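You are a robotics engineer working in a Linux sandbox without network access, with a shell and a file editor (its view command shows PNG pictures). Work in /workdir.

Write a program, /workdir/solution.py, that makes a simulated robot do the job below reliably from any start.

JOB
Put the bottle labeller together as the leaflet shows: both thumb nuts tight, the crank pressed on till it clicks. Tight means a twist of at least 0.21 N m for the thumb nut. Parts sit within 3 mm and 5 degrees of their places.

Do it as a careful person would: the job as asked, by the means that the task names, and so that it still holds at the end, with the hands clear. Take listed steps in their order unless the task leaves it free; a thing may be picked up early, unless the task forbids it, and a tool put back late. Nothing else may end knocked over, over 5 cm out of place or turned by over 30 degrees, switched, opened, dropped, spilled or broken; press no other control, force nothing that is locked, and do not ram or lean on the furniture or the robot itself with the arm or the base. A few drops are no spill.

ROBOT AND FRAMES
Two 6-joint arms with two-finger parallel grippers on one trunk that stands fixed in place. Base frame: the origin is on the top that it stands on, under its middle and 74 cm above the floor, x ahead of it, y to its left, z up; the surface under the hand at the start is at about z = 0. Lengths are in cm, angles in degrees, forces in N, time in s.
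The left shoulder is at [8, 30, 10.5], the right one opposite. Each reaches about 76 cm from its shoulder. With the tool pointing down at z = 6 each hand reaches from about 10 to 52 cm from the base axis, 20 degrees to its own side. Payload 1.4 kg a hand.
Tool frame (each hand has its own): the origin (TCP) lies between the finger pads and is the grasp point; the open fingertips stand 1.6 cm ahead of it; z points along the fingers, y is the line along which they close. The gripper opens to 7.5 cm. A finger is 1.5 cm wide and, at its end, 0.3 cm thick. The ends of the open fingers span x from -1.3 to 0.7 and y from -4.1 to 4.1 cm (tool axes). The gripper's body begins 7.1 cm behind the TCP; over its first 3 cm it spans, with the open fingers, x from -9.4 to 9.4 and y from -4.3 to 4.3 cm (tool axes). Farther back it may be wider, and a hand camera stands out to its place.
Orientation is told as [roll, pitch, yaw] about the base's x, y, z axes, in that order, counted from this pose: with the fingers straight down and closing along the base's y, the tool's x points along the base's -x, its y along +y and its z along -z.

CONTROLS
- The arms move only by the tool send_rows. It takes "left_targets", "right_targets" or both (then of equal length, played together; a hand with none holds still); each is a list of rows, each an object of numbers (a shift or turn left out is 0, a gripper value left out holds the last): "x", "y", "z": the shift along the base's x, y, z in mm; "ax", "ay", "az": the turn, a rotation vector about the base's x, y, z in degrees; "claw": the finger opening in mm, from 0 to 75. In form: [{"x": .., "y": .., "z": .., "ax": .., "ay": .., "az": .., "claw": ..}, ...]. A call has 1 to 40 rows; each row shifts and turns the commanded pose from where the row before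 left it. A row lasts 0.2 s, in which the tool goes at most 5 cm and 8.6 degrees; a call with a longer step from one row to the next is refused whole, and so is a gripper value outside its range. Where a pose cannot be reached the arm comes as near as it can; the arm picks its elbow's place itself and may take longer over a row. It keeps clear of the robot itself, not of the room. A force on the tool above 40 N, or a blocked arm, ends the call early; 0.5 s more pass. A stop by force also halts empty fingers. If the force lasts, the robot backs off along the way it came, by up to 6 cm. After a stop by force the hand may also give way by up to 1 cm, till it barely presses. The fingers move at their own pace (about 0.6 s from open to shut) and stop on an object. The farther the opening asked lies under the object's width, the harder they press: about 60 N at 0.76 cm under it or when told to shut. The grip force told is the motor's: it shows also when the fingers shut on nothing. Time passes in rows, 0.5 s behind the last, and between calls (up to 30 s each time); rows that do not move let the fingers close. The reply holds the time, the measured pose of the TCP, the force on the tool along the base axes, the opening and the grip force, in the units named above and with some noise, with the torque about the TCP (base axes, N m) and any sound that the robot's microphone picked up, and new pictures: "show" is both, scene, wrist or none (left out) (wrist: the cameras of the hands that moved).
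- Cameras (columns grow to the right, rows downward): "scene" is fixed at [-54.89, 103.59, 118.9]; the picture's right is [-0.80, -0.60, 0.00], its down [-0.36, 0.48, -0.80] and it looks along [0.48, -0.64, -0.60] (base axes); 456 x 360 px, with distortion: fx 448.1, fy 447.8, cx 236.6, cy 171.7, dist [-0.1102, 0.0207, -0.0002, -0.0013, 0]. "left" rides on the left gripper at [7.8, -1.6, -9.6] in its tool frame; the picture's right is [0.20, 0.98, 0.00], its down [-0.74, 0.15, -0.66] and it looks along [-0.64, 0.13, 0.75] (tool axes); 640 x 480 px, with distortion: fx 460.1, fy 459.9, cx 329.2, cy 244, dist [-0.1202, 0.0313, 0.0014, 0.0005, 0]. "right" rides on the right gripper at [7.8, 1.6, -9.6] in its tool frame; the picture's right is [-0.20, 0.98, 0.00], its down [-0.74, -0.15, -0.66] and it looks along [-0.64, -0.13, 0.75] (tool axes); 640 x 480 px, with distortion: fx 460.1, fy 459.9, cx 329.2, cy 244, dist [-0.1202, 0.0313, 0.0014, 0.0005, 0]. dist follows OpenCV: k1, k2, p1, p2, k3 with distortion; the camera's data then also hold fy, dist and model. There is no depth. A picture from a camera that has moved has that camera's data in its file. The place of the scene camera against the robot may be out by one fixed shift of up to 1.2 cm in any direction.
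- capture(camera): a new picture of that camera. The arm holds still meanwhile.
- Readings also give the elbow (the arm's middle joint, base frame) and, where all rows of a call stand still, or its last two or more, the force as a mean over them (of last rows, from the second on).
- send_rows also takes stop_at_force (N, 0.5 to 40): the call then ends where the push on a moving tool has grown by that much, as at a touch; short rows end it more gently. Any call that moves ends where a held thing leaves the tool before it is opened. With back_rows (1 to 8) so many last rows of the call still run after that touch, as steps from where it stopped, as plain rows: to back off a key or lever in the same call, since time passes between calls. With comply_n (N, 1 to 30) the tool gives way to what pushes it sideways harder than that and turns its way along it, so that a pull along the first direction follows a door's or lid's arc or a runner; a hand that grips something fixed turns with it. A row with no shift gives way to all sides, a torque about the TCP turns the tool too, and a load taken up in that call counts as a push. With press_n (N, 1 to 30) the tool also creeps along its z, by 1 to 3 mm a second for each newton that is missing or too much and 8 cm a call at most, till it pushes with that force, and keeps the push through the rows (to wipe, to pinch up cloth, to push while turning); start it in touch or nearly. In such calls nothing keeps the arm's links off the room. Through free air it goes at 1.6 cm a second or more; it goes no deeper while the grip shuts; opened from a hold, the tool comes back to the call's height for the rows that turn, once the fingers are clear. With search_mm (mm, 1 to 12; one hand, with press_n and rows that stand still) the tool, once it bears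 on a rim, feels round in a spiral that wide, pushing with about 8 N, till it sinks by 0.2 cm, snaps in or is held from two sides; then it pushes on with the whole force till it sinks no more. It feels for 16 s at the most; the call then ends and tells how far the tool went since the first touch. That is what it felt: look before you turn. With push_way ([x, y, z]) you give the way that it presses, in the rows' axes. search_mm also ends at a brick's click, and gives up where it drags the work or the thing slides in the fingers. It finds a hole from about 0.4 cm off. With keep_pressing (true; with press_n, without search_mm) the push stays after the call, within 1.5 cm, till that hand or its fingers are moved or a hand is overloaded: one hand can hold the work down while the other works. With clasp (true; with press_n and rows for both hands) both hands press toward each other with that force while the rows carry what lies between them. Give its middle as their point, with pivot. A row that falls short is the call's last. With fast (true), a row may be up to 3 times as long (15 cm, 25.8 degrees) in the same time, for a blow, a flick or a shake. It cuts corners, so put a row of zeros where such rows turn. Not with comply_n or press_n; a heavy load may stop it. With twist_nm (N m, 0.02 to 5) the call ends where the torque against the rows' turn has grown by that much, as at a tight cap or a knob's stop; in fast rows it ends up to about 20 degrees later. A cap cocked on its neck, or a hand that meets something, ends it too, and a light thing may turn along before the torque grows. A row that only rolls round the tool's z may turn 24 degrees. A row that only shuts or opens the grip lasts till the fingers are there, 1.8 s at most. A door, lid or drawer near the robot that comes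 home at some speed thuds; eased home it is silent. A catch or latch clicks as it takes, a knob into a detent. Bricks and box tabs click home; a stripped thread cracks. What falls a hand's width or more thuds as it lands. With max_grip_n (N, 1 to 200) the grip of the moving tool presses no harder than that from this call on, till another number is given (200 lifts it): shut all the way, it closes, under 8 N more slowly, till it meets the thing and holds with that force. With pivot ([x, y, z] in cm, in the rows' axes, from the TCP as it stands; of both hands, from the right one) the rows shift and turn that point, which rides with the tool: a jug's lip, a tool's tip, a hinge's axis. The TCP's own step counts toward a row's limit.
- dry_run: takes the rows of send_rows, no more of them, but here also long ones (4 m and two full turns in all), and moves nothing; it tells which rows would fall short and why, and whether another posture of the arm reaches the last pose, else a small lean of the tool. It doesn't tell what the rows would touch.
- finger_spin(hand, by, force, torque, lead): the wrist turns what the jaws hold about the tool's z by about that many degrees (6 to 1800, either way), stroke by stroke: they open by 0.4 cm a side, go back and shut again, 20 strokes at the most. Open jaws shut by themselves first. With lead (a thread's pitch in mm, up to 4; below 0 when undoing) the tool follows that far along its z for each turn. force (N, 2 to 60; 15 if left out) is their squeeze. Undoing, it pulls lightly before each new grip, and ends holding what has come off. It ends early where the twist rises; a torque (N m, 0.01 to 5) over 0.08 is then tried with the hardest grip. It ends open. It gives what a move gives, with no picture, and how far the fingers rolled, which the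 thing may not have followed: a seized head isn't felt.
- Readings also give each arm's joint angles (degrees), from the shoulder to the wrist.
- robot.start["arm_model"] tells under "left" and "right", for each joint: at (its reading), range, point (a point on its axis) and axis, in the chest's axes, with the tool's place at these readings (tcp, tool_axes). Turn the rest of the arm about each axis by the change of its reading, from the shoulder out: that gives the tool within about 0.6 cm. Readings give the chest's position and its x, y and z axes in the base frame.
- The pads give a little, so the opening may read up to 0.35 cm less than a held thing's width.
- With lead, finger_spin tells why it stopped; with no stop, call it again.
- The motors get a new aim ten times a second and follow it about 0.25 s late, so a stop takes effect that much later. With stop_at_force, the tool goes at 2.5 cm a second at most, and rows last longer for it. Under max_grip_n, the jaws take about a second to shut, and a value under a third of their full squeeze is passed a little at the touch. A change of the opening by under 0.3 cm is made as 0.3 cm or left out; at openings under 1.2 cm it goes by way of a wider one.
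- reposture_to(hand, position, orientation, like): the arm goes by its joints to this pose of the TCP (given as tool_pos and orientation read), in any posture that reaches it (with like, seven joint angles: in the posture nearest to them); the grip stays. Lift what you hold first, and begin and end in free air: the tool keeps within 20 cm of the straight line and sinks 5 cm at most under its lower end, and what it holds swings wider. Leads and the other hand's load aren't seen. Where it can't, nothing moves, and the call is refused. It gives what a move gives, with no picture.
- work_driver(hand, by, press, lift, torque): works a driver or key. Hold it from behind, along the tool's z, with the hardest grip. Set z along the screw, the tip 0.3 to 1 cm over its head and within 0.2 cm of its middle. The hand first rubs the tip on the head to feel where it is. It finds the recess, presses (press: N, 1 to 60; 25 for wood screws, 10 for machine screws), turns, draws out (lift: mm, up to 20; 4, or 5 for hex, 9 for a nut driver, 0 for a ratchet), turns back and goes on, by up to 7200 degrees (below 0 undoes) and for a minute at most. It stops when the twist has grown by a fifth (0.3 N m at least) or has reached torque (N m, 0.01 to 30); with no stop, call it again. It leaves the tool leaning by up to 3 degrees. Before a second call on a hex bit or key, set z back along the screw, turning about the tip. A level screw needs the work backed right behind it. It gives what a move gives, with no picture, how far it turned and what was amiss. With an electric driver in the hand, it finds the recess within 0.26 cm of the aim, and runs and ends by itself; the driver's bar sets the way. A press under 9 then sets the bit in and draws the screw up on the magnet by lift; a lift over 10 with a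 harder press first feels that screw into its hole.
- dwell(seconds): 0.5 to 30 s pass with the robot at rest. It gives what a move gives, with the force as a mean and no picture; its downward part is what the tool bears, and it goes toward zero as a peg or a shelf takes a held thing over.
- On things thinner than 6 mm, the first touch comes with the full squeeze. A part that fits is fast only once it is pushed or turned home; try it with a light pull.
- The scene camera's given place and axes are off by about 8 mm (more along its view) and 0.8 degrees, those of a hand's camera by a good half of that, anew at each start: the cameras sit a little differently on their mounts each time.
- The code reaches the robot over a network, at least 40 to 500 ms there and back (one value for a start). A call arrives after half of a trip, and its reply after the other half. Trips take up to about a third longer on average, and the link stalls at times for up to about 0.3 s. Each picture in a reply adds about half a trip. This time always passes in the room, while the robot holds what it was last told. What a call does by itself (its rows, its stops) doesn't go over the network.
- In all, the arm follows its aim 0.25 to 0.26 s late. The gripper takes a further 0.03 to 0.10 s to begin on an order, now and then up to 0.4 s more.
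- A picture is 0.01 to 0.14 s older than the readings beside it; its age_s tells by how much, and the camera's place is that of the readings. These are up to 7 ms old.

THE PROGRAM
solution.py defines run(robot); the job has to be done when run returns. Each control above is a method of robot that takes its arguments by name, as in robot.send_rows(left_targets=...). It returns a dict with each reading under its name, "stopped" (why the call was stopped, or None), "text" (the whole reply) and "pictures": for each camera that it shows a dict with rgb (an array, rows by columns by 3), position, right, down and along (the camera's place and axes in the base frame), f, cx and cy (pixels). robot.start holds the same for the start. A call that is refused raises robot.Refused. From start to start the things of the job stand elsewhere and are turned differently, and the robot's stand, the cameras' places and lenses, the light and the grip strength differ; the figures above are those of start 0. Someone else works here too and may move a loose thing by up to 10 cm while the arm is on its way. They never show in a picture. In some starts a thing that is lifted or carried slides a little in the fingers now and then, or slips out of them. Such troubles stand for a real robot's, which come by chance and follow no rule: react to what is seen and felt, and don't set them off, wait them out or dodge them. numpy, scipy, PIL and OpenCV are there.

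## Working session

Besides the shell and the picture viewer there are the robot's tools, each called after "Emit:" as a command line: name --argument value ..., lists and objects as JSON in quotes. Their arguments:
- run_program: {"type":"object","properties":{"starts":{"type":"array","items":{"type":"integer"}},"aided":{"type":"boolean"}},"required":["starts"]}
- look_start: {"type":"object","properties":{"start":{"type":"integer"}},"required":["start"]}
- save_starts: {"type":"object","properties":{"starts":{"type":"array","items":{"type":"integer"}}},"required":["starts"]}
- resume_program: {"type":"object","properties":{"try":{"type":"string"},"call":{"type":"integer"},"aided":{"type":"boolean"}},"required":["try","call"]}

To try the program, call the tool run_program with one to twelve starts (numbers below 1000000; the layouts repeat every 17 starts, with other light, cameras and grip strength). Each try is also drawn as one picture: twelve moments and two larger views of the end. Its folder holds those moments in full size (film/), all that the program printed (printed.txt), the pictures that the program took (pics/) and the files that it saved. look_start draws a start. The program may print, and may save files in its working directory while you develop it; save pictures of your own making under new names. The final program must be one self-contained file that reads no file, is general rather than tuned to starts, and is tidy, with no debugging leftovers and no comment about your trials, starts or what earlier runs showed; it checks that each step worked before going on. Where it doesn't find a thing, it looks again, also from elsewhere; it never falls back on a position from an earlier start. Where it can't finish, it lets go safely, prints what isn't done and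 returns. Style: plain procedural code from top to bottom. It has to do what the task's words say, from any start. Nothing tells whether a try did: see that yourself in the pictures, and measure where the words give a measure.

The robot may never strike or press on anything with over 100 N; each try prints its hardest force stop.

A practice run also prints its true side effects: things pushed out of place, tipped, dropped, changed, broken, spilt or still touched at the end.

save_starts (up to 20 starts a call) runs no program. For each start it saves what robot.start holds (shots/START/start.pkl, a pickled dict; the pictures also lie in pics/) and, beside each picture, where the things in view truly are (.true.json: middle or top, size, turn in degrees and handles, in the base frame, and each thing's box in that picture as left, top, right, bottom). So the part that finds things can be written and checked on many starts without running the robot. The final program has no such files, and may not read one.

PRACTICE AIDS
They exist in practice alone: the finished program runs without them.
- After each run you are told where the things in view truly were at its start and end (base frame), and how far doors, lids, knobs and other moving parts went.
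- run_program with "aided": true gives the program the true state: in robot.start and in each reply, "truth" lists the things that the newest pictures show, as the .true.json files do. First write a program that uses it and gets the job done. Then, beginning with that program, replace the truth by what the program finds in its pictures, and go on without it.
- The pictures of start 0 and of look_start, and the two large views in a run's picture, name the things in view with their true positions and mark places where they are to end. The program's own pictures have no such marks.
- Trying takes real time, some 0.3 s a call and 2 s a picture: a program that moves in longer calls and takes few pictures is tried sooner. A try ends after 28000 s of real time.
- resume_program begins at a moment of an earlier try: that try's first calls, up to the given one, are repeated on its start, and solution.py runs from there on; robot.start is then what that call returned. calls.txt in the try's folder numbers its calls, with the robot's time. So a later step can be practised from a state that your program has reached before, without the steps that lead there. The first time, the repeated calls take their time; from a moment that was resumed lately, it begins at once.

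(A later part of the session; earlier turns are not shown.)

```bash
cd /workdir && cat src/00_head.py src/10_arm.py src/20_shapes.py src/30_space.py
```

```text
"""Puts the bottle labeller together, in the order of its leaflet.

Lengths are in cm and angles in radians. Things are found by fitting the edges of their shapes to the
pictures of the hand cameras; the same pictures calibrate the arms against the deck and the boards.
"""
from itertools import product

import cv2
import numpy as np
from numpy.linalg import inv, norm
from scipy.optimize import least_squares
from scipy.spatial import ConvexHull
from scipy.spatial.transform import Rotation

DOWN = np.diag([-1.0, 1.0, -1.0])
UP = np.array([0.0, 0.0, 1.0])
MIDDLE = np.array([32.0, 0.0, 0.0])
JOINT_LOW = np.array([-140, -80, 32, -88, -84, -118])
JOINT_HIGH = np.array([140, 112, 165, 88, 84, 118])
PARKED = {'right': np.radians([-22, -18, 88, 78, 0, 0]), 'left': np.radians([35, -18, 88, 78, 0, 0])}
LIFT, PULL = np.radians([0, -1, 0, 0, 0, 0]), np.radians([0, -1, 1.3, -0.3, 0, 0])
RANDOM = np.random.default_rng(0)
ARM, THINGS, STATE = {}, {}, {}


# ---------------------------------------------------------------- arms

def turn(v):
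    return cv2.Rodrigues(np.asarray(v, float))[0]


def turn_of(R):
    return Rotation.from_matrix(R).as_rotvec()


def about(axis, a):
    """Rotations about a coordinate axis, for one angle or an array of angles."""
    a = np.asarray(a, float)
    R = np.zeros(a.shape + (3, 3))
    i, j = (axis + 1) % 3, (axis + 2) % 3
    R[..., axis, axis] = 1
    R[..., i, i] = R[..., j, j] = np.cos(a)
    R[..., j, i] = np.sin(a)
    R[..., i, j] = -np.sin(a)
    return R


def frame(R=np.eye(3), t=(0, 0, 0)):
    R, t = np.asarray(R, float), np.asarray(t, float)
    T = np.zeros(np.broadcast_shapes(R.shape[:-2], t.shape[:-1]) + (4, 4))
    T[..., :3, :3], T[..., :3, 3], T[..., 3, 3] = R, t, 1
    return T


def shift(x=0.0, y=0.0, z=0.0):
    return frame(t=(x, y, z))


def apply(T, P):
    return P @ np.swapaxes(T[..., :3, :3], -1, -2) + (T[:3, 3] if T.ndim == 2 else T[..., None, :3, 3])


def nudged(T, x, pivot):
    """The frame T shifted by x[:3] and turned by x[3:] about the pivot."""
    R = turn(x[3:])
    return frame(R, pivot + x[:3] - R @ pivot) @ T


def unit(v):
    return v / (norm(v, axis=-1, keepdims=True) + 1e-12)


def set_up_arm(hand, start):
    model = start['arm_model'][hand]
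    at = np.radians(model['at'])
    point = np.array(model['point']) + start['chest position']
    tcp = np.array(model['tcp']) + start['chest position']
    axes = np.array(model['tool_axes'])
    upper, fore = point[3] - point[1], point[4] - point[3]
    wrist = point[6] + axes[2] * ((point[5] - point[6]) @ axes[2])
    ARM[hand] = dict(
        base=np.r_[point[0, :2], point[1, 2]], out=norm((point[1] - point[0])[:2]),
        upper=norm(upper), fore=norm(fore), drop=norm(wrist - point[4]),
        tool=axes @ (tcp - wrist), bend=at[1] + at[3] - np.arccos(fore[2] / norm(fore)),
        fix=np.zeros(18), load=None)
    told = inv(read_pose(hand)) @ camera_pose(start['pictures'][hand])
    ARM[hand].update(aim=joints(hand), told=told, mount=told)


def forward(hand, q):
    """The tool's frame, and points and axes of the joints, for joint angles as they are read."""
    a = ARM[hand]
    q = np.asarray(q, float)
    spin = about(2, q[..., 0])
    out, side, up = spin[..., 0], spin[..., 1], spin[..., 2]

    def link(length, angle):
        return length * (np.sin(angle)[..., None] * out + np.cos(angle)[..., None] * up)

    shoulder = a['base'] + a['out'] * out
    elbow = shoulder + link(a['upper'], q[..., 1])
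    knuckle = elbow + link(a['fore'], q[..., 1] + q[..., 2] - a['bend'])
    pitch = q[..., 1] + q[..., 2] + q[..., 3]
    wrist = knuckle + link(a['drop'], pitch)
    R4 = spin @ about(1, pitch)
    R = R4 @ about(0, q[..., 4]) @ about(2, q[..., 5])
    points = np.stack([a['base'] + 0 * out, shoulder, elbow, knuckle, wrist, wrist], -2)
    axes = np.stack([up, side, side, side, R4[..., 0], R[..., 2]], -2)
    return frame(R, wrist + R @ a['tool']), points, axes


def inverse(hand, T):
    """Joint angles for a tool frame (or an array of them), and their margin to the limits in degrees."""
    a = ARM[hand]
    R = T[..., :3, :3]
    w = T[..., :3, 3] - R @ a['tool'] - a['base']
    q1 = np.arctan2(w[..., 1], w[..., 0])
    L = about(2, -q1) @ R
    q5 = -np.arcsin(np.clip(L[..., 1, 2], -1, 1))
    q6 = np.arctan2(L[..., 1, 0], L[..., 1, 1])
    pitch = np.arctan2(L[..., 0, 2], L[..., 2, 2]) % (2 * np.pi)
    r = np.hypot(w[..., 0], w[..., 1]) - a['out'] - a['drop'] * np.sin(pitch)
    z = w[..., 2] - a['drop'] * np.cos(pitch)
    c = (r * r + z * z - a['upper'] ** 2 - a['fore'] ** 2) / (2 * a['upper'] * a['fore'])
    e = np.arccos(np.clip(c, -1, 1))
    q2 = np.arctan2(r, z) - np.arctan2(a['fore'] * np.sin(e), a['upper'] + a['fore'] * np.cos(e))
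    q = np.stack([q1, q2, e + a['bend'], pitch - q2 - e - a['bend'], q5, q6], -1)
    margin = np.minimum(np.degrees(q) - JOINT_LOW, JOINT_HIGH - np.degrees(q)).min(-1)
    return q, np.where(np.abs(c) < 1, margin, -99.0)


def camera_pose(picture):
    axes = np.array([picture['right'], picture['down'], picture['along']]).T
    return frame(Rotation.from_matrix(axes).as_matrix(), picture['position'])


def read_pose(hand):
    reply = STATE['reply']
    R = Rotation.from_euler('xyz', reply[hand + '_orientation'], degrees=True).as_matrix()
    return frame(R @ DOWN, reply[hand + '_tool_pos'])


def joints(hand):
    return inverse(hand, read_pose(hand))[0]


def opening(hand):
    return STATE['reply'][hand + '_gripper_width']


def base_fix(hand):
    return nudged(np.eye(4), ARM[hand]['fix'][6:12], MIDDLE)


def tool_fix(hand):
    return nudged(np.eye(4), ARM[hand]['fix'][12:], np.zeros(3))


def true_pose(hand, q=None):
    """Where the tool truly is, by the calibration, when the joints read q."""
    q = joints(hand) if q is None else q
    return base_fix(hand) @ forward(hand, q + ARM[hand]['fix'][:6])[0] @ tool_fix(hand)


def solve(hand, T):
    """Joint readings that put the tool truly at T, and their margin to the limits."""
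    q, margin = inverse(hand, inv(base_fix(hand)) @ T @ inv(tool_fix(hand)))
    q = q - ARM[hand]['fix'][:6]
    room = np.minimum(np.degrees(q) - JOINT_LOW, JOINT_HIGH - np.degrees(q)).min(-1)
    return q, np.where(margin > -99, room, -99.0)


# ---------------------------------------------------------------- shapes
# A shape is made of upright cylinders (x, y, r, z0, z1) and boxes (x0, x1, y0, y1, z0, z1).
# Rings (x, y, r, z) and slots (x0, x1, y0, y1, z) are the rims of its holes.
# Its colour is two tints and their tolerance, and the range of its brightness, all against the table's white.
# Its ups are those of its own directions that may point upward where it lies, the likeliest first.
# A shape that is easily mistaken has a least score of its own at which it counts as found, or a core.

def bore(r, height, y=0.0):
    return [(0, y, r, 0), (0, y, r, height)]


def leaning(*angles):
    return [(np.sin(a), 0, np.cos(a)) for a in np.radians(angles)]


BLACK, WHITE = (0.0, -0.04, 0.19, -9, -0.55), (0.01, 0.02, 0.13, -0.8, 9)
BOARD = (-12.8, 12.8, -12.8, 12.8, 0, 0.8)
SHAPES = {
    'deck': dict(
        box=[(-7.97, 7.97, -12.55, 12.55, 0.08, 1.6), (-0.63, 4.71, -11.88, -10.16, 1.6, 2.98),
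             (3.08, 4.02, -4.99, -4.05, 1.6, 6.93)],
        cyl=[(-4.97, y, 0.39, 1.6, 7.87) for y in (0.39, -3.21, -10.42)]
        + [(-4.97, -6.82, 0.69, 1.6, 6.82), (-4.97, -6.82, 0.38, 6.82, 8.89), (1.83, 7.18, 0.58, 1.6, 7.85),
           (1.83, 7.18, 0.38, 7.85, 9.5), (3.55, -4.52, 0.45, 6.93, 8.12)],
        slot=[(0, 4.08, -11.32, -10.72, 2.98)], step=0.3),
    'left board': dict(box=[BOARD], step=0.4),
    'right board': dict(box=[BOARD], step=0.4),
    'holders': dict(
        box=[(-10.9, -7.1, y - 0.4, y + 0.4, 0.8, 1.6) for y in (-1.6, 5.4)]
        + [(x - 0.3, x + 0.3, y - 0.4, y + 0.4, 1.6, 2.2) for x in (-10.6, -7.4) for y in (-1.6, 5.4)]
        + [(x - 0.3, x + 0.3, -11, -7, 0.8, 1.8) for x in (6.9, 8.1)] + [(9.5, 10.5, -0.8, 0.2, 0.8, 2.0)],
        cyl=[(x, y, 0.33, 0.8, 2.2) for x, y in ((-1, -5.8), (-1.5, 2.3), (-1, 9.2), (5.8, -0.4))]),
    'leaflet': dict(box=[(0, 32.4, -21, 21, -0.4, 0)], step=0.6),
    'reel plate': dict(cyl=[(0, 0, 5, 0, 0.4), (0, 0, 1.85, 0.4, 2.2)], ring=bore(0.63, 2.2),
                       colour=(-0.47, -0.88, 0.25, -9, 9), ups=leaning(0, 12, 155, 180, 30, 50, 70, 110, 132)),
    'label reel': dict(cyl=[(0, 0, 2.9, 0, 4.5)], ring=bore(1.9, 4.5) + bore(2.13, 4.5),
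                       colour=(0.06, 0.2, 0.14, -1, 9), ups=leaning(0, 14, 90)),
    'reel cover': dict(cyl=[(0, 0, 1.85, 0, 0.6), (0, 0, 4, 0.6, 0.9), (0, 0, 1.29, 0.9, 2.2)], ring=bore(0.63, 2.2),
                       colour=BLACK, ups=leaning(0, 14, 155, 180, 32, 52, 72, 110, 132)),
    'thumb nut': dict(cyl=[(0, 0, 0.8, 0, 0.58), (0, 0, 1.51, 0.64, 1.28), (0, 0, 1.39, 0.58, 1.4)],
                      ring=bore(0.46, 1.4), colour=(0.31, 1.3, 0.25, -9, 9), ups=leaning(0, 180, 22, 45, 90, 160)),
    'guide roller': dict(cyl=[(0, 0, 1.1, 0.08, 4.92), (0, 0, 1.01, 0, 5)], ring=bore(0.55, 5), colour=WHITE,
                         least=0.5, ups=leaning(0, 90, 65, 45, 20)),
    'press roller': dict(cyl=[(0, 0, 1.6, 0.08, 4.92), (0, 0, 1.51, 0, 5)], ring=bore(0.55, 5),
                         colour=(1.0, 1.25, 0.22, -9, 9), ups=leaning(0, 90, 65, 45, 20)),
    'bridge bar': dict(box=[(-1.3, 1.3, -6.8, 6.8, 0, 0.8)],
                       ring=[r for y in (-5.4, -1.8, 1.8, 5.4) for r in bore(0.46, 0.8, y)],
                       colour=(1.5, 0.88, 0.25, -9, 9), ups=[(0, 0, 1), (0, 0.15, 1), (0, 0.4, 1), (1, 0, 0)]),
    'peel plate': dict(box=[(-2, 2, -0.25, 0.25, 0, 5.6)],
                       ups=[(0, 0, 1), (0, 1, 0), (1, 0, 0), (0.35, 1, 0), (0, 1, 0.35), (0, 1, 1)]),
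    'winding spool': dict(cyl=[(0, 0, 2.6, 0, 0.3), (0, 0, 1.75, 0.3, 5.1), (0, 0, 2.6, 5.1, 5.4)],
                          slot=[(-0.54, 0.54, -0.54, 0.54, z) for z in (0, 5.4)],
                          colour=(-0.68, 0.15, 0.2, -9, 9), ups=leaning(0, 14, 90)),
    'crank': dict(cyl=[(0, 0, 1.2, 0, 1.9), (4, 0, 0.76, 1.8, 4.45)], box=[(0, 4.76, -0.64, 0.64, 1.2, 1.8)],
                  ring=[(0, 0, 0.48, 0)], colour=BLACK,
                  ups=[(-0.11, 1, 0), (-0.11, -1, 0), (-0.34, 0, 1), (0.57, 0, -1)]
                  + [(x, y, 0) for x in (-0.3, 0.1) for y in (1, -1)]),
    'crank core': dict(cyl=[(0, 0, 0.66, 0.3, 1.6), (4, 0, 0.42, 2.2, 4.0)], box=[(1.2, 3.6, -0.3, 0.3, 1.5, 1.5)],
                       step=0.3, colour=(-0.02, -0.06, 0.15, -9, -0.55)),
}
HELD_ON_BOARD = {'bridge bar': shift(-9, 2, 1.6), 'peel plate': frame(about(2, np.pi / 2), (7.5, -9, 0.8))}

# The parts in the leaflet's order: x, y and z of the seat on the deck, and the height at which the part enters.
SEATS = {
    'reel plate': (1.83, 7.18, 1.6, 9.5), 'label reel': (1.83, 7.18, 2.0, 9.5), 'reel cover': (1.83, 7.18, 5.9, 9.5),
    'thumb nut 1': (1.83, 7.18, 8.1, 9.5), 'guide roller 1': (-4.97, 0.39, 1.6, 7.9),
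    'guide roller 2': (-4.97, -3.21, 1.6, 7.9), 'press roller': (-4.97, -10.42, 1.6, 7.9),
    'bridge bar': (-4.97, -5.015, 6.8, 8.9), 'thumb nut 2': (-4.97, -6.82, 7.6, 8.9),
    'peel plate': (2.04, -11.02, 1.6, 3.0), 'winding spool': (3.55, -4.52, 1.6, 8.15),
    'crank': (3.55, -4.52, 7.0, 8.15)}
# How the crank may turn on its shaft, and how the peel plate may lean in its slot.
PLAY = {'crank': frame(about(2, np.radians(np.arange(-16, 17, 4)))),
        'peel plate': shift(z=0.7) @ frame(about(0, np.radians(np.arange(-6, 7, 1.5)))) @ shift(z=-0.7)}
HOVER = 1.6
LEAD = 0.125
TIGHT = 0.21
FOUND, SEEN, SURE, CLEAR = 0.33, 0.42, 0.5, 0.58


# ---------------------------------------------------------------- free space

def shape_of(name):
    return SHAPES[name.rstrip(' 12')]


def corners(shape):
    """Points round the rims of a shape's solids."""
    if 'corners' not in shape:
        points = []
        for x, y, r, z0, z1 in shape.get('cyl', []):
            a = np.linspace(0, 2 * np.pi, 8 + 4 * int(r), endpoint=False)
            points += [(x + r * np.cos(b), y + r * np.sin(b), z) for b in a for z in (z0, z1)]
        for x0, x1, y0, y1, z0, z1 in shape.get('box', []):
            points += [(x, y, z) for x in np.linspace(x0, x1, 3) for y in np.linspace(y0, y1, 5) for z in (z0, z1)]
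        shape['corners'] = np.array(points)
    return shape['corners']


def middle_of(shape):
    return (corners(shape).min(0) + corners(shape).max(0)) / 2


def centre(name):
    return apply(THINGS[name], middle_of(shape_of(name)))


def forget(name):
    if name in THINGS:
        STATE['last seen'][name] = centre(name)
        del THINGS[name]


def seat(name):
    return THINGS['deck'] @ shift(*SEATS[name][:3])


def entry_of(name):
    """How far over its seat a part is as it enters."""
    return SEATS[name][3] - SEATS[name][2]


def off_seat(name, T):
    """How far a part's axis is beside and over where it belongs, and how far it leans."""
    T, middle = inv(seat(name)) @ T, middle_of(shape_of(name)) * UP
    off, level = apply(T, middle) - middle, (T @ handling(name)['same'])[:, 2, 2].max()
    return norm(off[:2]), off[2], np.arccos(np.clip(level, -1, 1))


def yaw_of(T):
    return np.arctan2(T[..., 1, 0], T[..., 0, 0])


def gap_to_shape(shape, Q):
    gaps = []
    for x, y, r, z0, z1 in shape.get('cyl', []):
        gaps.append(np.c_[np.hypot(Q[:, 0] - x, Q[:, 1] - y) - r, np.maximum(z0 - Q[:, 2], Q[:, 2] - z1)])
    for box in shape.get('box', []):
        gaps.append(np.maximum(box[0::2] - Q, Q - box[1::2]))
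    return np.min([norm(np.maximum(g, 0), axis=1) + np.minimum(g.max(1), 0) for g in gaps], 0)


def gap_to_things(P, skip=(), table=True):
    """Distance from each point to the table and to the things on it, exact up to 6 cm."""
    flat = P.reshape(-1, 3)
    gaps = flat[:, 2] - (STATE['unseen height'] if table else -20)
    for name, T in THINGS.items():
        if name not in skip:
            rim = apply(T, corners(shape_of(name)))
            low = np.flatnonzero(flat[:, 2] < rim[:, 2].max() + 6)
            near = low[(np.abs(flat[low, :2] - rim[:, :2].mean(0)) < np.ptp(rim[:, :2], axis=0) / 2 + 7).all(1)]
            if len(near):
                gaps[near] = np.minimum(gaps[near], gap_to_shape(shape_of(name), apply(inv(T), flat[near])))
    return gaps.reshape(P.shape[:-1])


def gap_to_robot(P):
    """Distance to the posts and feet of the robot."""
    x, y, z = P[..., 0], P[..., 1], P[..., 2]
    gaps = [np.hypot(x - 1, y) - 7]
    for arm in ARM.values():
        ahead, aside = np.abs(x - arm['base'][0]), np.abs(y - arm['base'][1])
        gaps.append(np.maximum(np.hypot(ahead, aside) - 6.5, z - 15))
        gaps.append(np.maximum(np.maximum(ahead - 4.9, aside - 11.8), z - 6.8))
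    return np.min(gaps, 0)


def gap_to_room(P):
    """Distance to the walls on the right, to the robot and to where the leaflet may be."""
    x, y, z = P[..., 0], P[..., 1], P[..., 2]
    gaps = [y + 70, np.maximum(y - STATE['wall'], 27 - x), gap_to_robot(P)]
    if 'leaflet' not in THINGS:
        gaps.append(np.maximum(0.8 * (47 - x) + 0.58 * z, -37 - y))
    return np.min(gaps, 0)


def finger_balls():
    """Balls (x, y, z, r) that fill one finger, whose pad lies in the plane y = 0."""
    balls, z = [], 1.45
    while z > -7:
        r = np.interp(-z, [-1.6, 1.1, 5], [0.15, 0.39, 1.2])
        back = np.interp(-z, [-1.6, 1.3, 3.1, 5, 6.5], [-0.3, -3.0, -4.7, -7.6, -9.4])
        count = int((0.68 - back) / max(0.4, 1.7 * r)) + 1
        balls += [(x, r, z, r + 0.03 * (1.45 - z)) for x in np.linspace(back + r, 0.68 - r, count)]
        z -= max(0.4, 1.5 * r)
    return np.array(balls)


FINGER_BALLS = finger_balls()
BODY_BALLS = np.array([(x, y, -9.0, 2.3) for x in (-7.6, -4.4, -1.2) for y in (-3, 0, 3)]
                      + [(-4.4, 0, -13, 3.8), (-4.4, 0, -17, 4.2)])


def hand_balls(hand, width):
    finger = FINGER_BALLS + (0, width / 2, 0, 0)
    eye = ARM[hand]['mount'][:3, 3]
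    stalk = [np.r_[eye + (0.5, 0, -0.5), 2.2], np.r_[eye - (2.5, 0, 0), 1.2], np.r_[eye - (5, 0, 0), 1.2]]
    return np.vstack([finger, finger * (1, -1, 1, 1), BODY_BALLS, stalk])


def clearance(hand, q, width, skip=(), load=None):
    """The least gap round the hand, and round the points of its load, at each of the postures q."""
    balls = hand_balls(hand, width)
    if load is not None:
        balls = np.vstack([balls, np.c_[load, np.zeros(len(load))]])
    P = apply(true_pose(hand, q), balls[:, :3])
    _, links, axes = forward(hand, q)
    shoulder, upper = links[:, None, 1], links[:, None, 2] - links[:, None, 1]
    along = np.clip(((P - shoulder) * upper).sum(-1) / (upper * upper).sum(-1), 0, 1)
    to_arm = norm(P - shoulder - along[..., None] * upper, axis=-1) - 4
    gaps = np.minimum(np.minimum(gap_to_things(P, skip), gap_to_room(P)), to_arm) - balls[:, 3]
    motors = np.stack([links[:, 3], links[:, 4] - 6 * axes[:, 4]], 1)
    to_motors = np.minimum(gap_to_things(motors, skip), gap_to_room(motors)).min(1) - 4.8
    to_axis = 0.4 * (norm((links[:, 4] - links[:, 0])[:, :2], axis=1) - 7)
    return np.min([gaps.min(1), to_motors, to_axis], 0)
```

```bash
cd /workdir && cat src/85_handling.py
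```

```text
# ---------------------------------------------------------------- handling parts

HOPS = ((0, 0), (-1, 0), (1, 0), (0, 1), (0, -1), (-2, 0), (2, 0))


def score_in(name, T, view):
    mark_known([view], name)
    _, share, count, _ = fit(name, T, [view], (3, 2), [0.03] * 3 + [0.003] * 3, 1.5)
    return share * agreement(name, T, [view]) if count > 15 else None


def grips_width(hand, grip):
    return -min(0.7, 0.8 * grip['width']) < opening(hand) - grip['width'] < (0.9 if 'held' in grip else 0.4)


def is_holding(hand):
    return bool(ARM[hand]['load']) and grips_width(hand, ARM[hand]['load']['grip'])


def held_pose(hand):
    return true_pose(hand) @ ARM[hand]['load']['pose']


def shut(hand, force):
    send(hand, [ARM[hand]['aim']] * 5, claw=0, max_grip_n=force)


def release(hand, width):
    send(hand, [ARM[hand]['aim']] * 3, claw=width, max_grip_n=200)


def approach(name, hand, tool, width):
    """Brings the hand near its pose at a part and takes a last look. Returns that pose, put right."""
    on_part, way = inv(THINGS[name]) @ tool, way_out(tool)
    make_room(hand)
    travel(hand, solve(hand, shift(*3.5 * way) @ tool)[0], width)
    home_in(hand, tool, way, (3.0, 2.6))
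    view = look(hand)
    T = fit(name, THINGS[name], [view], (20, 14, 9, 6, 4, 3, 2), [0.5, 0.5, 0.04, 0.01, 0.01, 0.01], 0.01,
            view['T'][:3, :3])[0]
    score = score_in(name, T, view)
    note('approach', name, score=score, moved=change(THINGS[name], T, centre(name)), view=view, items=[(name, T)])
    if score is not None and score < 0.25:
        raise Trouble('the %s is no longer where it was' % name)
    THINGS[name] = levelled(name, T)
    return THINGS[name] @ on_part


def grip_part(name, grasp):
    """Closes the fingers on a part where it is."""
    hand, grip = grasp['hand'], grasp['grip']
    tool = approach(name, hand, grasp['tool'], grip['open'])
    home_in(hand, tool, way_out(tool), (2.1, 1.6, 1.0, 0.4, 0.1, 0))
    shut(hand, handling(name)['force'])
    off = (inv(true_pose(hand)) @ tool)[:3, 3] * (1, 0, 1)
    note('closed', name, width=opening(hand), off=off, force=STATE['reply'][hand + '_finger_force'])
    if not grips_width(hand, grip):
        raise Trouble('the fingers missed the %s' % name)
    ARM[hand]['load'] = dict(name=name, grip=grip, pose=shift(*off) @ inv(grip.get('held', grip['pose'])))
    forget(name)


def slips(load, view):
    """Poses that a held part may have slipped to, ever farther; how unlikely they are, and the fit they need."""
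    tool, pad, swing = view['tool'], np.array([0, 0, 0.8]), np.eye(6)[4]
    yield [tool @ load['pose']], 0, 0.8
    sink = np.r_[unit(tool[2, :3] * (-1, 0, -1)), 0, 0, 0]
    moves = [far * sink for far in (-0.5, 0.5, 1.0)] + [angle * swing for angle in (-0.3, -0.15, 0.15, 0.3)]
    yield [tool @ nudged(load['pose'], move, pad) for move in moves], 0.06, 0.48
    swung = [tool @ nudged(load['pose'], angle * swing, pad) for angle in np.linspace(-1.8, 1.8, 37)]
    slid, middle = grid(-2, 2, -2, 2, 0.2) @ tool[:3, [0, 2]].T, middle_of(shape_of(load['name']))
    starts = best_poses(load['name'], [(T[:3, :3], apply(T, middle) + slid, [view]) for T in swung], 7, 5)
    yield [fit(load['name'], T, [view], (14, 9, 6, 4), [1, 0.1, 1, 0.02, 0.3, 0.02], 0.01, tool[:3, :3])[0]
           for T in starts], 0.15, 0


def see_load(hand, view):
    """Finds how the part sits in the fingers."""
    load, tool = ARM[hand]['load'], view['tool']
    if not is_holding(hand):
        raise Trouble('the %s has slipped out of the fingers' % load['name'])
    best, merit = None, 0.35
    for starts, doubt, enough in slips(load, view):
        for start in starts:
            T, share, count, _ = fit(load['name'], start, [view], (14, 9, 6, 4, 3, 2),
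                                     [0.1, 0.05, 0.1, 0.01, 0.03, 0.01], 0.01, tool[:3, :3])
            if share - doubt > merit and count > 30:
                best, merit = T, share - doubt
        if merit > enough or is_on_pin(load['name'], held_pose(hand)):
            break
    note('load', load['name'], share=merit, moved=None if best is None else change(load['pose'], inv(tool) @ best, load['pose'][:3, 3]), view=view, items=[(load['name'], tool @ load['pose'] if best is None else best)])
    if best is not None:
        load['pose'] = inv(tool) @ turned_to_bore(load['name'], best, [view])


def check_room(hand, T):
    """Makes sure that the hand can take the part to T, as the part now sits in the fingers."""
    load = ARM[hand]['load']
    q, margin = solve(hand, np.array([shift(z=2), shift()]) @ T @ inv(load['pose']))
    note('room', load['name'], margin=margin.min(), gap=clearance(hand, q, opening(hand)).min())
    if margin.min() < -1.5 or clearance(hand, q, opening(hand)).min() < -0.6:
        raise Trouble('the %s has moved too far in the fingers' % load['name'])


def see_deck(view):
    """The deck's pose as it shows from here."""
    T, share, count = deck_in(view)
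    note('deck', 'deck', share=share, count=count, moved=change(THINGS['deck'], T, centre('deck')), view=view, items=[('deck', T)])
    if count > 120 and share < 0.22:
        STATE['deck lost'] = True
        raise Trouble('the deck is no longer where it was')
    return T if share > 0.3 else THINGS['deck']


def sag(hand):
    """How far the aim lies under the tool; this is what makes the tool press."""
    return true_pose(hand)[2, 3] - aimed(hand)[2, 3]


def bearing(hand):
    return STATE['reply'][hand + '_force'][2]


def height_over(hand, T):
    return held_pose(hand)[2, 3] - T[2, 3]


def lower(hand, T, free, top=np.inf):
    """Lowers the held part towards the pose T till it bears on something. Returns how high over T it is then.

    Free is the arm's sag with nothing under the part. The steps grow once the part is below the height top.
    """
    while not (sag(hand) > free + 0.4 and bearing(hand) > 3.5 or sag(hand) > free + 1.3 or height_over(hand, T) < -0.6):
        if height_over(hand, T) < 0.1 and (bearing(hand) > 2 or sag(hand) > free + 0.8):
            break
        push(hand, 0.6 if bearing(hand) < 2 and 0.6 < height_over(hand, T) < top - 0.3 else 0.3)
        if top < np.inf and norm((held_pose(hand) - T)[:2, 3]) > 0.7:
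            raise Trouble('the %s slides down beside its place' % ARM[hand]['load']['name'])
        note('lower', '', height=height_over(hand, T), sag=sag(hand) - free, miss=miss(hand, T @ inv(ARM[hand]['load']['pose']), ARM[hand]['load']['pose'][:3, 3]), force=np.array(STATE['reply'][hand + '_force']))
    return height_over(hand, T)


def ease_off(hand):
    """Takes the push off what the hand bears on."""
    for _ in range(7):
        if bearing(hand) > 3:
            push(hand, -min(0.09 * bearing(hand), 1.2))


def wiggle(hand, radius, twist):
    """Rubs the held part round in a circle on what it bears on, and twists it to and fro."""
    start, before, point = aimed(hand), true_pose(hand), ARM[hand]['load']['pose'][:3, 3]
    a = np.linspace(0, 2 * np.pi, max(15, int(110 * twist)))
    moves = np.c_[radius * np.cos(a), radius * np.sin(a), 0 * a, 0 * a, 0 * a, twist * np.sin(2 * a)]
    q, margin = solve(hand, np.array([nudged(start, x, apply(start, point)) for x in moves] + [start]))
    if not send(hand, q[margin >= min(0, margin[-1])]):
        raise Trouble('the %s hand was stopped' % hand)
    went = change(before, true_pose(hand), apply(before, point))
    note('wiggle', '', radius=radius, went=went, force=np.array(STATE['reply'][hand + '_force']))
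    if went[2] < -0.15:
        correct(hand, went * (1, 1, 0, 0, 0, 1), point)


def let_go(hand):
    load = ARM[hand]['load']
    ease_off(hand)
    THINGS[load['name']], ARM[hand]['load'] = held_pose(hand), None
    release(hand, load['grip']['open'])
    rise(hand, way_out(aimed(hand)), 3.0)


def set_down(grasp):
    """Sets the held part down on the table."""
    hand, load = grasp['hand'], ARM[grasp['hand']]['load']
    rest = grasp['tool'] @ inv(grasp['grip']['pose'])
    travel(hand, solve(hand, shift(z=2.5) @ grasp['tool'])[0])
    see_load(hand, look(hand))
    check_room(hand, rest)
    home_in(hand, rest @ inv(load['pose']), UP, (1.8, 1.2, 0.6), load['pose'][:3, 3])
    lower(hand, rest, sag(hand))
    let_go(hand)


def bring_over(name, grasp):
    """Brings the held part over its pin. Returns the pose of its seat as it shows, and the line of sight to the pin."""
    hand, entry = grasp['hand'], entry_of(name)
    load = ARM[hand]['load']
    on_deck = inv(THINGS['deck']) @ grasp['tool'] @ inv(grasp['grip']['pose'])
    goal = THINGS['deck'] @ on_deck
    travel(hand, solve(hand, shift(z=entry + HOVER) @ grasp['tool'])[0])
    for heights in ((1.4, 1.2), (1.0, 0.8)):
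        home_in(hand, goal @ inv(load['pose']), UP, entry + np.array(heights), load['pose'][:3, 3])
        view = look(hand)
        see_load(hand, view)
        check_room(hand, goal)
        goal = see_deck(view) @ on_deck
    return goal, apply(seat(name), entry * UP) - view['T'][:3, 3]


def line_up(hand, T):
    """Brings the held part just over the pose T, and exactly in line with it."""
    load = ARM[hand]['load']
    for _ in range(8):
        if height_over(hand, T) < 0.45:
            push(hand, -0.4)
    for height in (0.65, 0.5, 0.35, 0.25, 0.2, 0.15):
        x = miss(hand, T @ inv(load['pose']), load['pose'][:3, 3])
        note('over', '', miss=x)
        if height < 0.3 and norm(x[:2]) < 0.05 or x[2] > -0.1:
            break
        correct(hand, np.r_[0.8 * x[:2], np.clip(x[2] + height, -0.3, -0.05), 0.5 * x[3:]], load['pose'][:3, 3])


def work_down(name, hand, goal, top):
    """Lowers the held part from over the height top, wiggling it where it sticks. Returns its first and last height."""
    line_up(hand, shift(z=top) @ goal)
    free = sag(hand)
    first = height = lower(hand, goal, free, top)
    for count, radius in enumerate((0.25, 0.3, 0.45, 0.6, 0.45)):
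        if height < handling(name)['loose'] or count and height > top - 0.35:
            break
        wiggle(hand, radius, handling(name)['twist'] * (1 + 0.25 * count))
        height = lower(hand, goal, free, top)
    return first, height


def insert(name, grasp):
    """Puts the held part on its pin and lowers it as far as it goes.

    Sight tells least along its own line, so a part that lands on the rim is tried farther along that line
    first: the height at which it landed tells which way.
    """
    hand, entry, loose = grasp['hand'], entry_of(name), handling(name)['loose']
    for spacing in np.array([1, 1.5, 0.7]) * handling(name).get('hop', 0.18):
        goal, sight_line = bring_over(name, grasp)
        along = unit(sight_line * (1, 1, 0))
        first, height = work_down(name, hand, goal, entry)
        lead = np.clip((first - entry) * (sight_line @ along) / sight_line[2], -0.3, 0.3)
        for ahead, aside in HOPS:
            if height < max(loose, entry - 0.6):
                break
            hop = (lead + spacing * ahead) * along + spacing * aside * np.cross(UP, along)
            note('hop', name, lead=lead, hop=hop, height=height - entry)
            height = work_down(name, hand, shift(*hop) @ goal, max(first, entry))[1]
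        if height < max(loose, 0.8):
            if 'nut' in name:
                turn_along(twisted(aimed(hand), 6 * np.arange(1, 8)), twist_nm=0.2)
            return let_go(hand)
        ease_off(hand)
        rise(hand)
    STATE['deck lost'] = True
    raise Trouble('the %s did not go onto its place' % name)


# ---------------------------------------------------------------- nuts and crank

def turn_along(poses, **options):
    """Turns the right hand through these poses. Returns whether the twist stopped it."""
    q, margin = solve('right', poses)
    before = true_pose('right')
    ran = margin.min() > -1.5 and send('right', q, **options)
    note('turn', '', ran=ran, went=change(before, true_pose('right'), before[:3, 3]), moment=np.array(STATE['reply']['right_moment']), force=np.array(STATE['reply']['right_force']), width=opening('right'))
    if not ran and 'torque' not in (STATE['reply']['stopped'] or ''):
        raise Trouble('the right hand was stopped while it turned')
    return not ran


def twisted(T, degrees):
    """The pose turned clockwise about its own upright, for each of the angles."""
    return frame(about(2, -np.radians(degrees)) @ T[:3, :3], T[:3, 3])


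def twist():
    return STATE['reply']['right_moment'][2]


def turn_to(stroke, goal):
    """Turns the open right hand, where it is, to one of the stroke's directions."""
    at = np.argmax([np.trace(tool[:3, :3].T @ aimed('right')[:3, :3]) for tool in stroke])
    way = np.linspace(at, goal, abs(goal - at) + 1).astype(int)
    turn_along(shift(*aimed('right')[:3, 3] - stroke[at, :3, 3]) @ stroke[way])


def tighten(idle):
    """Turns the gripped nut on in small steps. Returns the greatest twist, beyond the idle one, that lasted."""
    twists, most = [0, 0], 0
    while most < TIGHT + 0.16 and len(twists) < 28:
        turn_along(twisted(aimed('right'), np.array([2.0, 2.0, 2.0])))
        twists.append(twist() - idle)
        most = max(most, np.median(twists[-3:]))
    return most


def screw(name):
    """Runs a nut down its thread, stroke by stroke, and tightens it."""
    hand, grip = 'right', handling(name)['grips'][0]
    (stroke, way_in), over = nut_stroke(name), np.clip(off_seat(name, THINGS[name])[1], 0, 0.9)
    tool = approach(name, hand, shift(z=over) @ stroke[way_in], grip['width'] + 1.4)
    stroke = shift(*(tool - stroke[way_in])[:2, 3], 0.1) @ stroke
    home_in(hand, stroke[way_in], UP, over + np.array([2.1, 1.5, 0.9, 0.4, 0.2]))
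    idle, seated, turns = [0.08], False, (len(stroke) - 1) / 60
    for count in range(int(10 / turns)):
        turn_to(stroke, 0)
        home_in(hand, stroke[0], UP, max(over - LEAD * turns * count, 0) + np.array([0.05, 0]))
        shut(hand, 60 if seated else 30)
        if not grips_width(hand, grip):
            raise Trouble('the fingers missed the %s' % name)
        reached = tighten(np.median(idle)) if seated else 0
        if reached > TIGHT + 0.08:
            print('The %s is tight at %.2f N m.' % (name, reached))
            STATE['tight'].add(name)
            break
        if not seated:
            push(hand, 0.15)
        seated = not seated and turn_along(shift(*aimed(hand)[:3, 3] - stroke[0, :3, 3]) @ stroke[1:], twist_nm=0.2)
        if not seated:
            idle.append(twist())
        if norm((true_pose(hand) - stroke[0])[:2, 3]) > 0.8:
            raise Trouble('the fingers are not square on the %s' % name)
        release(hand, grip['width'] + 1.4)
    release(hand, grip['width'] + 1.4)
    turn_to(stroke, way_in)
    THINGS[name] = seat(name)
    rise(hand, UP, 3.0)


def crank_angle(T, deck):
    return np.degrees(yaw_of(inv(deck) @ T))


def fasten_crank():
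    """Takes the crank on its shaft by the hub, turns it to where the leaflet has it and presses it till it clicks."""
    name, hand = 'crank', 'right'
    angle, options = crank_angle(THINGS[name], THINGS['deck']), []
    level = seat(name) @ frame(about(2, np.radians(angle)), (0, 0, 0.35))
    for grip, share in product(grips((0, 0, 1.3), 2.4, (0, -6, 6, -12, 12), (0, 180), pads=PADS[:1]), (1, 0.5)):
        tools = twisted(level @ grip['pose'], np.linspace(0, share * angle, 12))
        q, margin = solve(hand, frame(t=np.outer((0, 3.5), UP))[:, None] @ tools)
        gaps = clearance(hand, q[0], grip['open'], [name, 'deck', 'winding spool'])
        room = min(margin.min() / 6, gaps.min(), 1.5)
        grasp = dict(hand=hand, tool=tools[0], grip=dict(grip, pose=inv(THINGS[name]) @ tools[0]))
        options.append((room - grip['cost'] + 2 * share * (room > 0.3 or abs(angle) < 20), share, grasp))
    _, share, grasp = max(options, key=lambda option: option[0])
    note('crank', name, angle=angle, options=np.array([o[0] for o in options]))
    grip_part(name, grasp)
    angle *= share
    for _ in range(3):
        steps = np.linspace(0, angle, int(abs(angle) / 5) + 2)[1:]
        if abs(angle) > 1 and turn_along(twisted(aimed(hand), steps), twist_nm=0.4):
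            break
        view = look(hand)
        see_load(hand, view)
        angle = crank_angle(held_pose(hand), see_deck(view)) * (share == 1)
    if share == 1:
        press(hand)
    let_go(hand)


def press(hand):
    """Pushes the held part straight down, harder and harder, till something clicks."""
    free, start = sag(hand), true_pose(hand)
    while not STATE['clicked'] and bearing(hand) < 34 and sag(hand) < free + 6:
        aside = 0.04 * np.array(STATE['reply'][hand + '_force'][:2])
        correct(hand, np.r_[aside, -0.35, 0, 0, 0], np.zeros(3), 0.3)
        off = miss(hand, start, np.zeros(3))
        note('press', '', miss=off, sag=sag(hand) - free, force=np.array(STATE['reply'][hand + '_force']))
        if norm(off[:2]) > 1.2 or off[2] > 2:
            break


# ---------------------------------------------------------------- the job

def is_on_pin(name, T):
    beside, over, lean = off_seat(name, T)
    return beside < 0.5 and over < entry_of(name) - 0.1 and lean < 0.2


def is_done(name):
    beside, over, lean = off_seat(name, THINGS[name])
    note('check', name, beside=beside, over=over, lean=np.degrees(lean))
    if name == 'crank' and not (STATE['clicked'] and abs(crank_angle(THINGS[name], THINGS['deck'])) < 4):
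        return False
    if 'nut' in name and name not in STATE['tight']:
        return False
    return beside < 0.3 and abs(over) < 0.27 and lean < np.radians(3.5)


def mount(name):
    """Takes a part to its seat, by way of the table if it has to be gripped anew, and sees that it sits there."""
    if STATE.pop('deck lost', False):
        find_again('deck')
    hand = side_of(name)
    for _ in range(7):
        locate(name, hand)
        if is_done(name):
            THINGS[name] = seat(name)
            return
        hand = 'right'
        if 'nut' in name and is_on_pin(name, THINGS[name]):
            screw(name)
        elif name == 'crank' and is_on_pin(name, THINGS[name]):
            fasten_crank()
        else:
            source, target, final = plan(name)
            note('plan', name, hand=source['hand'], final=final, pinch=not target, costs=np.array([source['cost'], (target or source)['cost'], source['grip']['cost']]), tilts=np.degrees(np.arccos(-0.99999 * np.array([source['tool'][2, 2], (target or source)['tool'][2, 2]]))), at=centre(name))
            grip_part(name, source)
            rise(source['hand'])
            if final:
                insert(name, target)
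                hand = source['hand']
            elif target:
                set_down(target)
            else:
                put_aside(source['hand'])
    raise Trouble('the %s does not come to sit in its place' % name)


def put_aside(hand):
    """Sets the held part down on a free spot, in one of the ways in which it rests well, or else as it hangs."""
    load, R = ARM[hand]['load'], held_pose(hand)[:3, :3]
    name, grip = load['name'], dict(load['grip'], pose=inv(load['pose']))
    ways = [(upright(ups[0]), 0) for ups in handling(name)['rests']]
    ways += [(way, lift) for lift in (0, 0.5, 1) for way in (R, upright(-true_pose(hand)[:3, 2]) @ R)]
    for way, lift in ways:
        poses = [resting_at(name, spin @ way, spot + lift * UP)
                 for spot in free_spots(name, 3) for spin in about(2, np.arange(16) * np.pi / 8)]
        grasps = [grasp for T in poses for grasp in rate_grasps(name, T, grips=[grip]) if grasp['hand'] == hand]
        if costs_of(grasps).min() < np.inf:
            return set_down(grasps[costs_of(grasps).argmin()])
    raise Trouble('no place was found to set the %s down' % name)


def free_hand(hand, attempt):
    """Empties a hand and lifts it clear. A part that is on its pin is left there."""
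    load = ARM[hand]['load']
    if not is_holding(hand):
        if load:
            STATE['last seen'][load['name']], ARM[hand]['load'] = held_pose(hand)[:3, 3], None
        release(hand, opening(hand) + 1.5)
        rise(hand, way_out(aimed(hand)))
    elif is_on_pin(load['name'], held_pose(hand)):
        let_go(hand)
    elif attempt < 2:
        rise(hand)
        put_aside(hand)
    else:
        lower(hand, np.eye(4), sag(hand))
        let_go(hand)


def recover():
    for hand in ARM:
        for attempt in range(4):
            try:
                free_hand(hand, attempt)
                break
            except Trouble as trouble:
                print(trouble)


def managed(step, attempts, *arguments):
    """Tries a step again after each trouble. Returns whether it got done."""
    for _ in range(attempts):
        try:
            step(*arguments)
            return True
        except Trouble as trouble:
            print(trouble)
            STATE['shunned'] += [true_pose(hand) for hand in ARM]
            note('trouble', '', text=str(trouble) + ' | ' + str(STATE['reply']['stopped']))
            recover()
    return False


def run(robot):
    """Mounts the parts in their order. The peel plate, which nothing holds, is checked once more at the end."""
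    STATE.update({'robot': robot, 'reply': robot.start, 'wall': -58.5, 'unseen height': 9.5, 'sightings': [],
                  'doubtful': [], 'last seen': {}, 'shunned': [], 'tight': set(), 'clicked': False})
    for hand in PARKED:
        set_up_arm(hand, robot.start)
    left = list(SEATS) + ['peel plate']
    if managed(survey, 2):
        for name in STATE['doubtful']:
            managed(locate, 1, name, side_of(name))
        while left and managed(mount, 5, left[0]):
            left.pop(0)
            STATE['shunned'].clear()
    for hand in ARM:
        managed(park, 2, hand)
    print('Not in place: ' + ', '.join(dict.fromkeys(left)) if left else 'The labeller is put together.')
```

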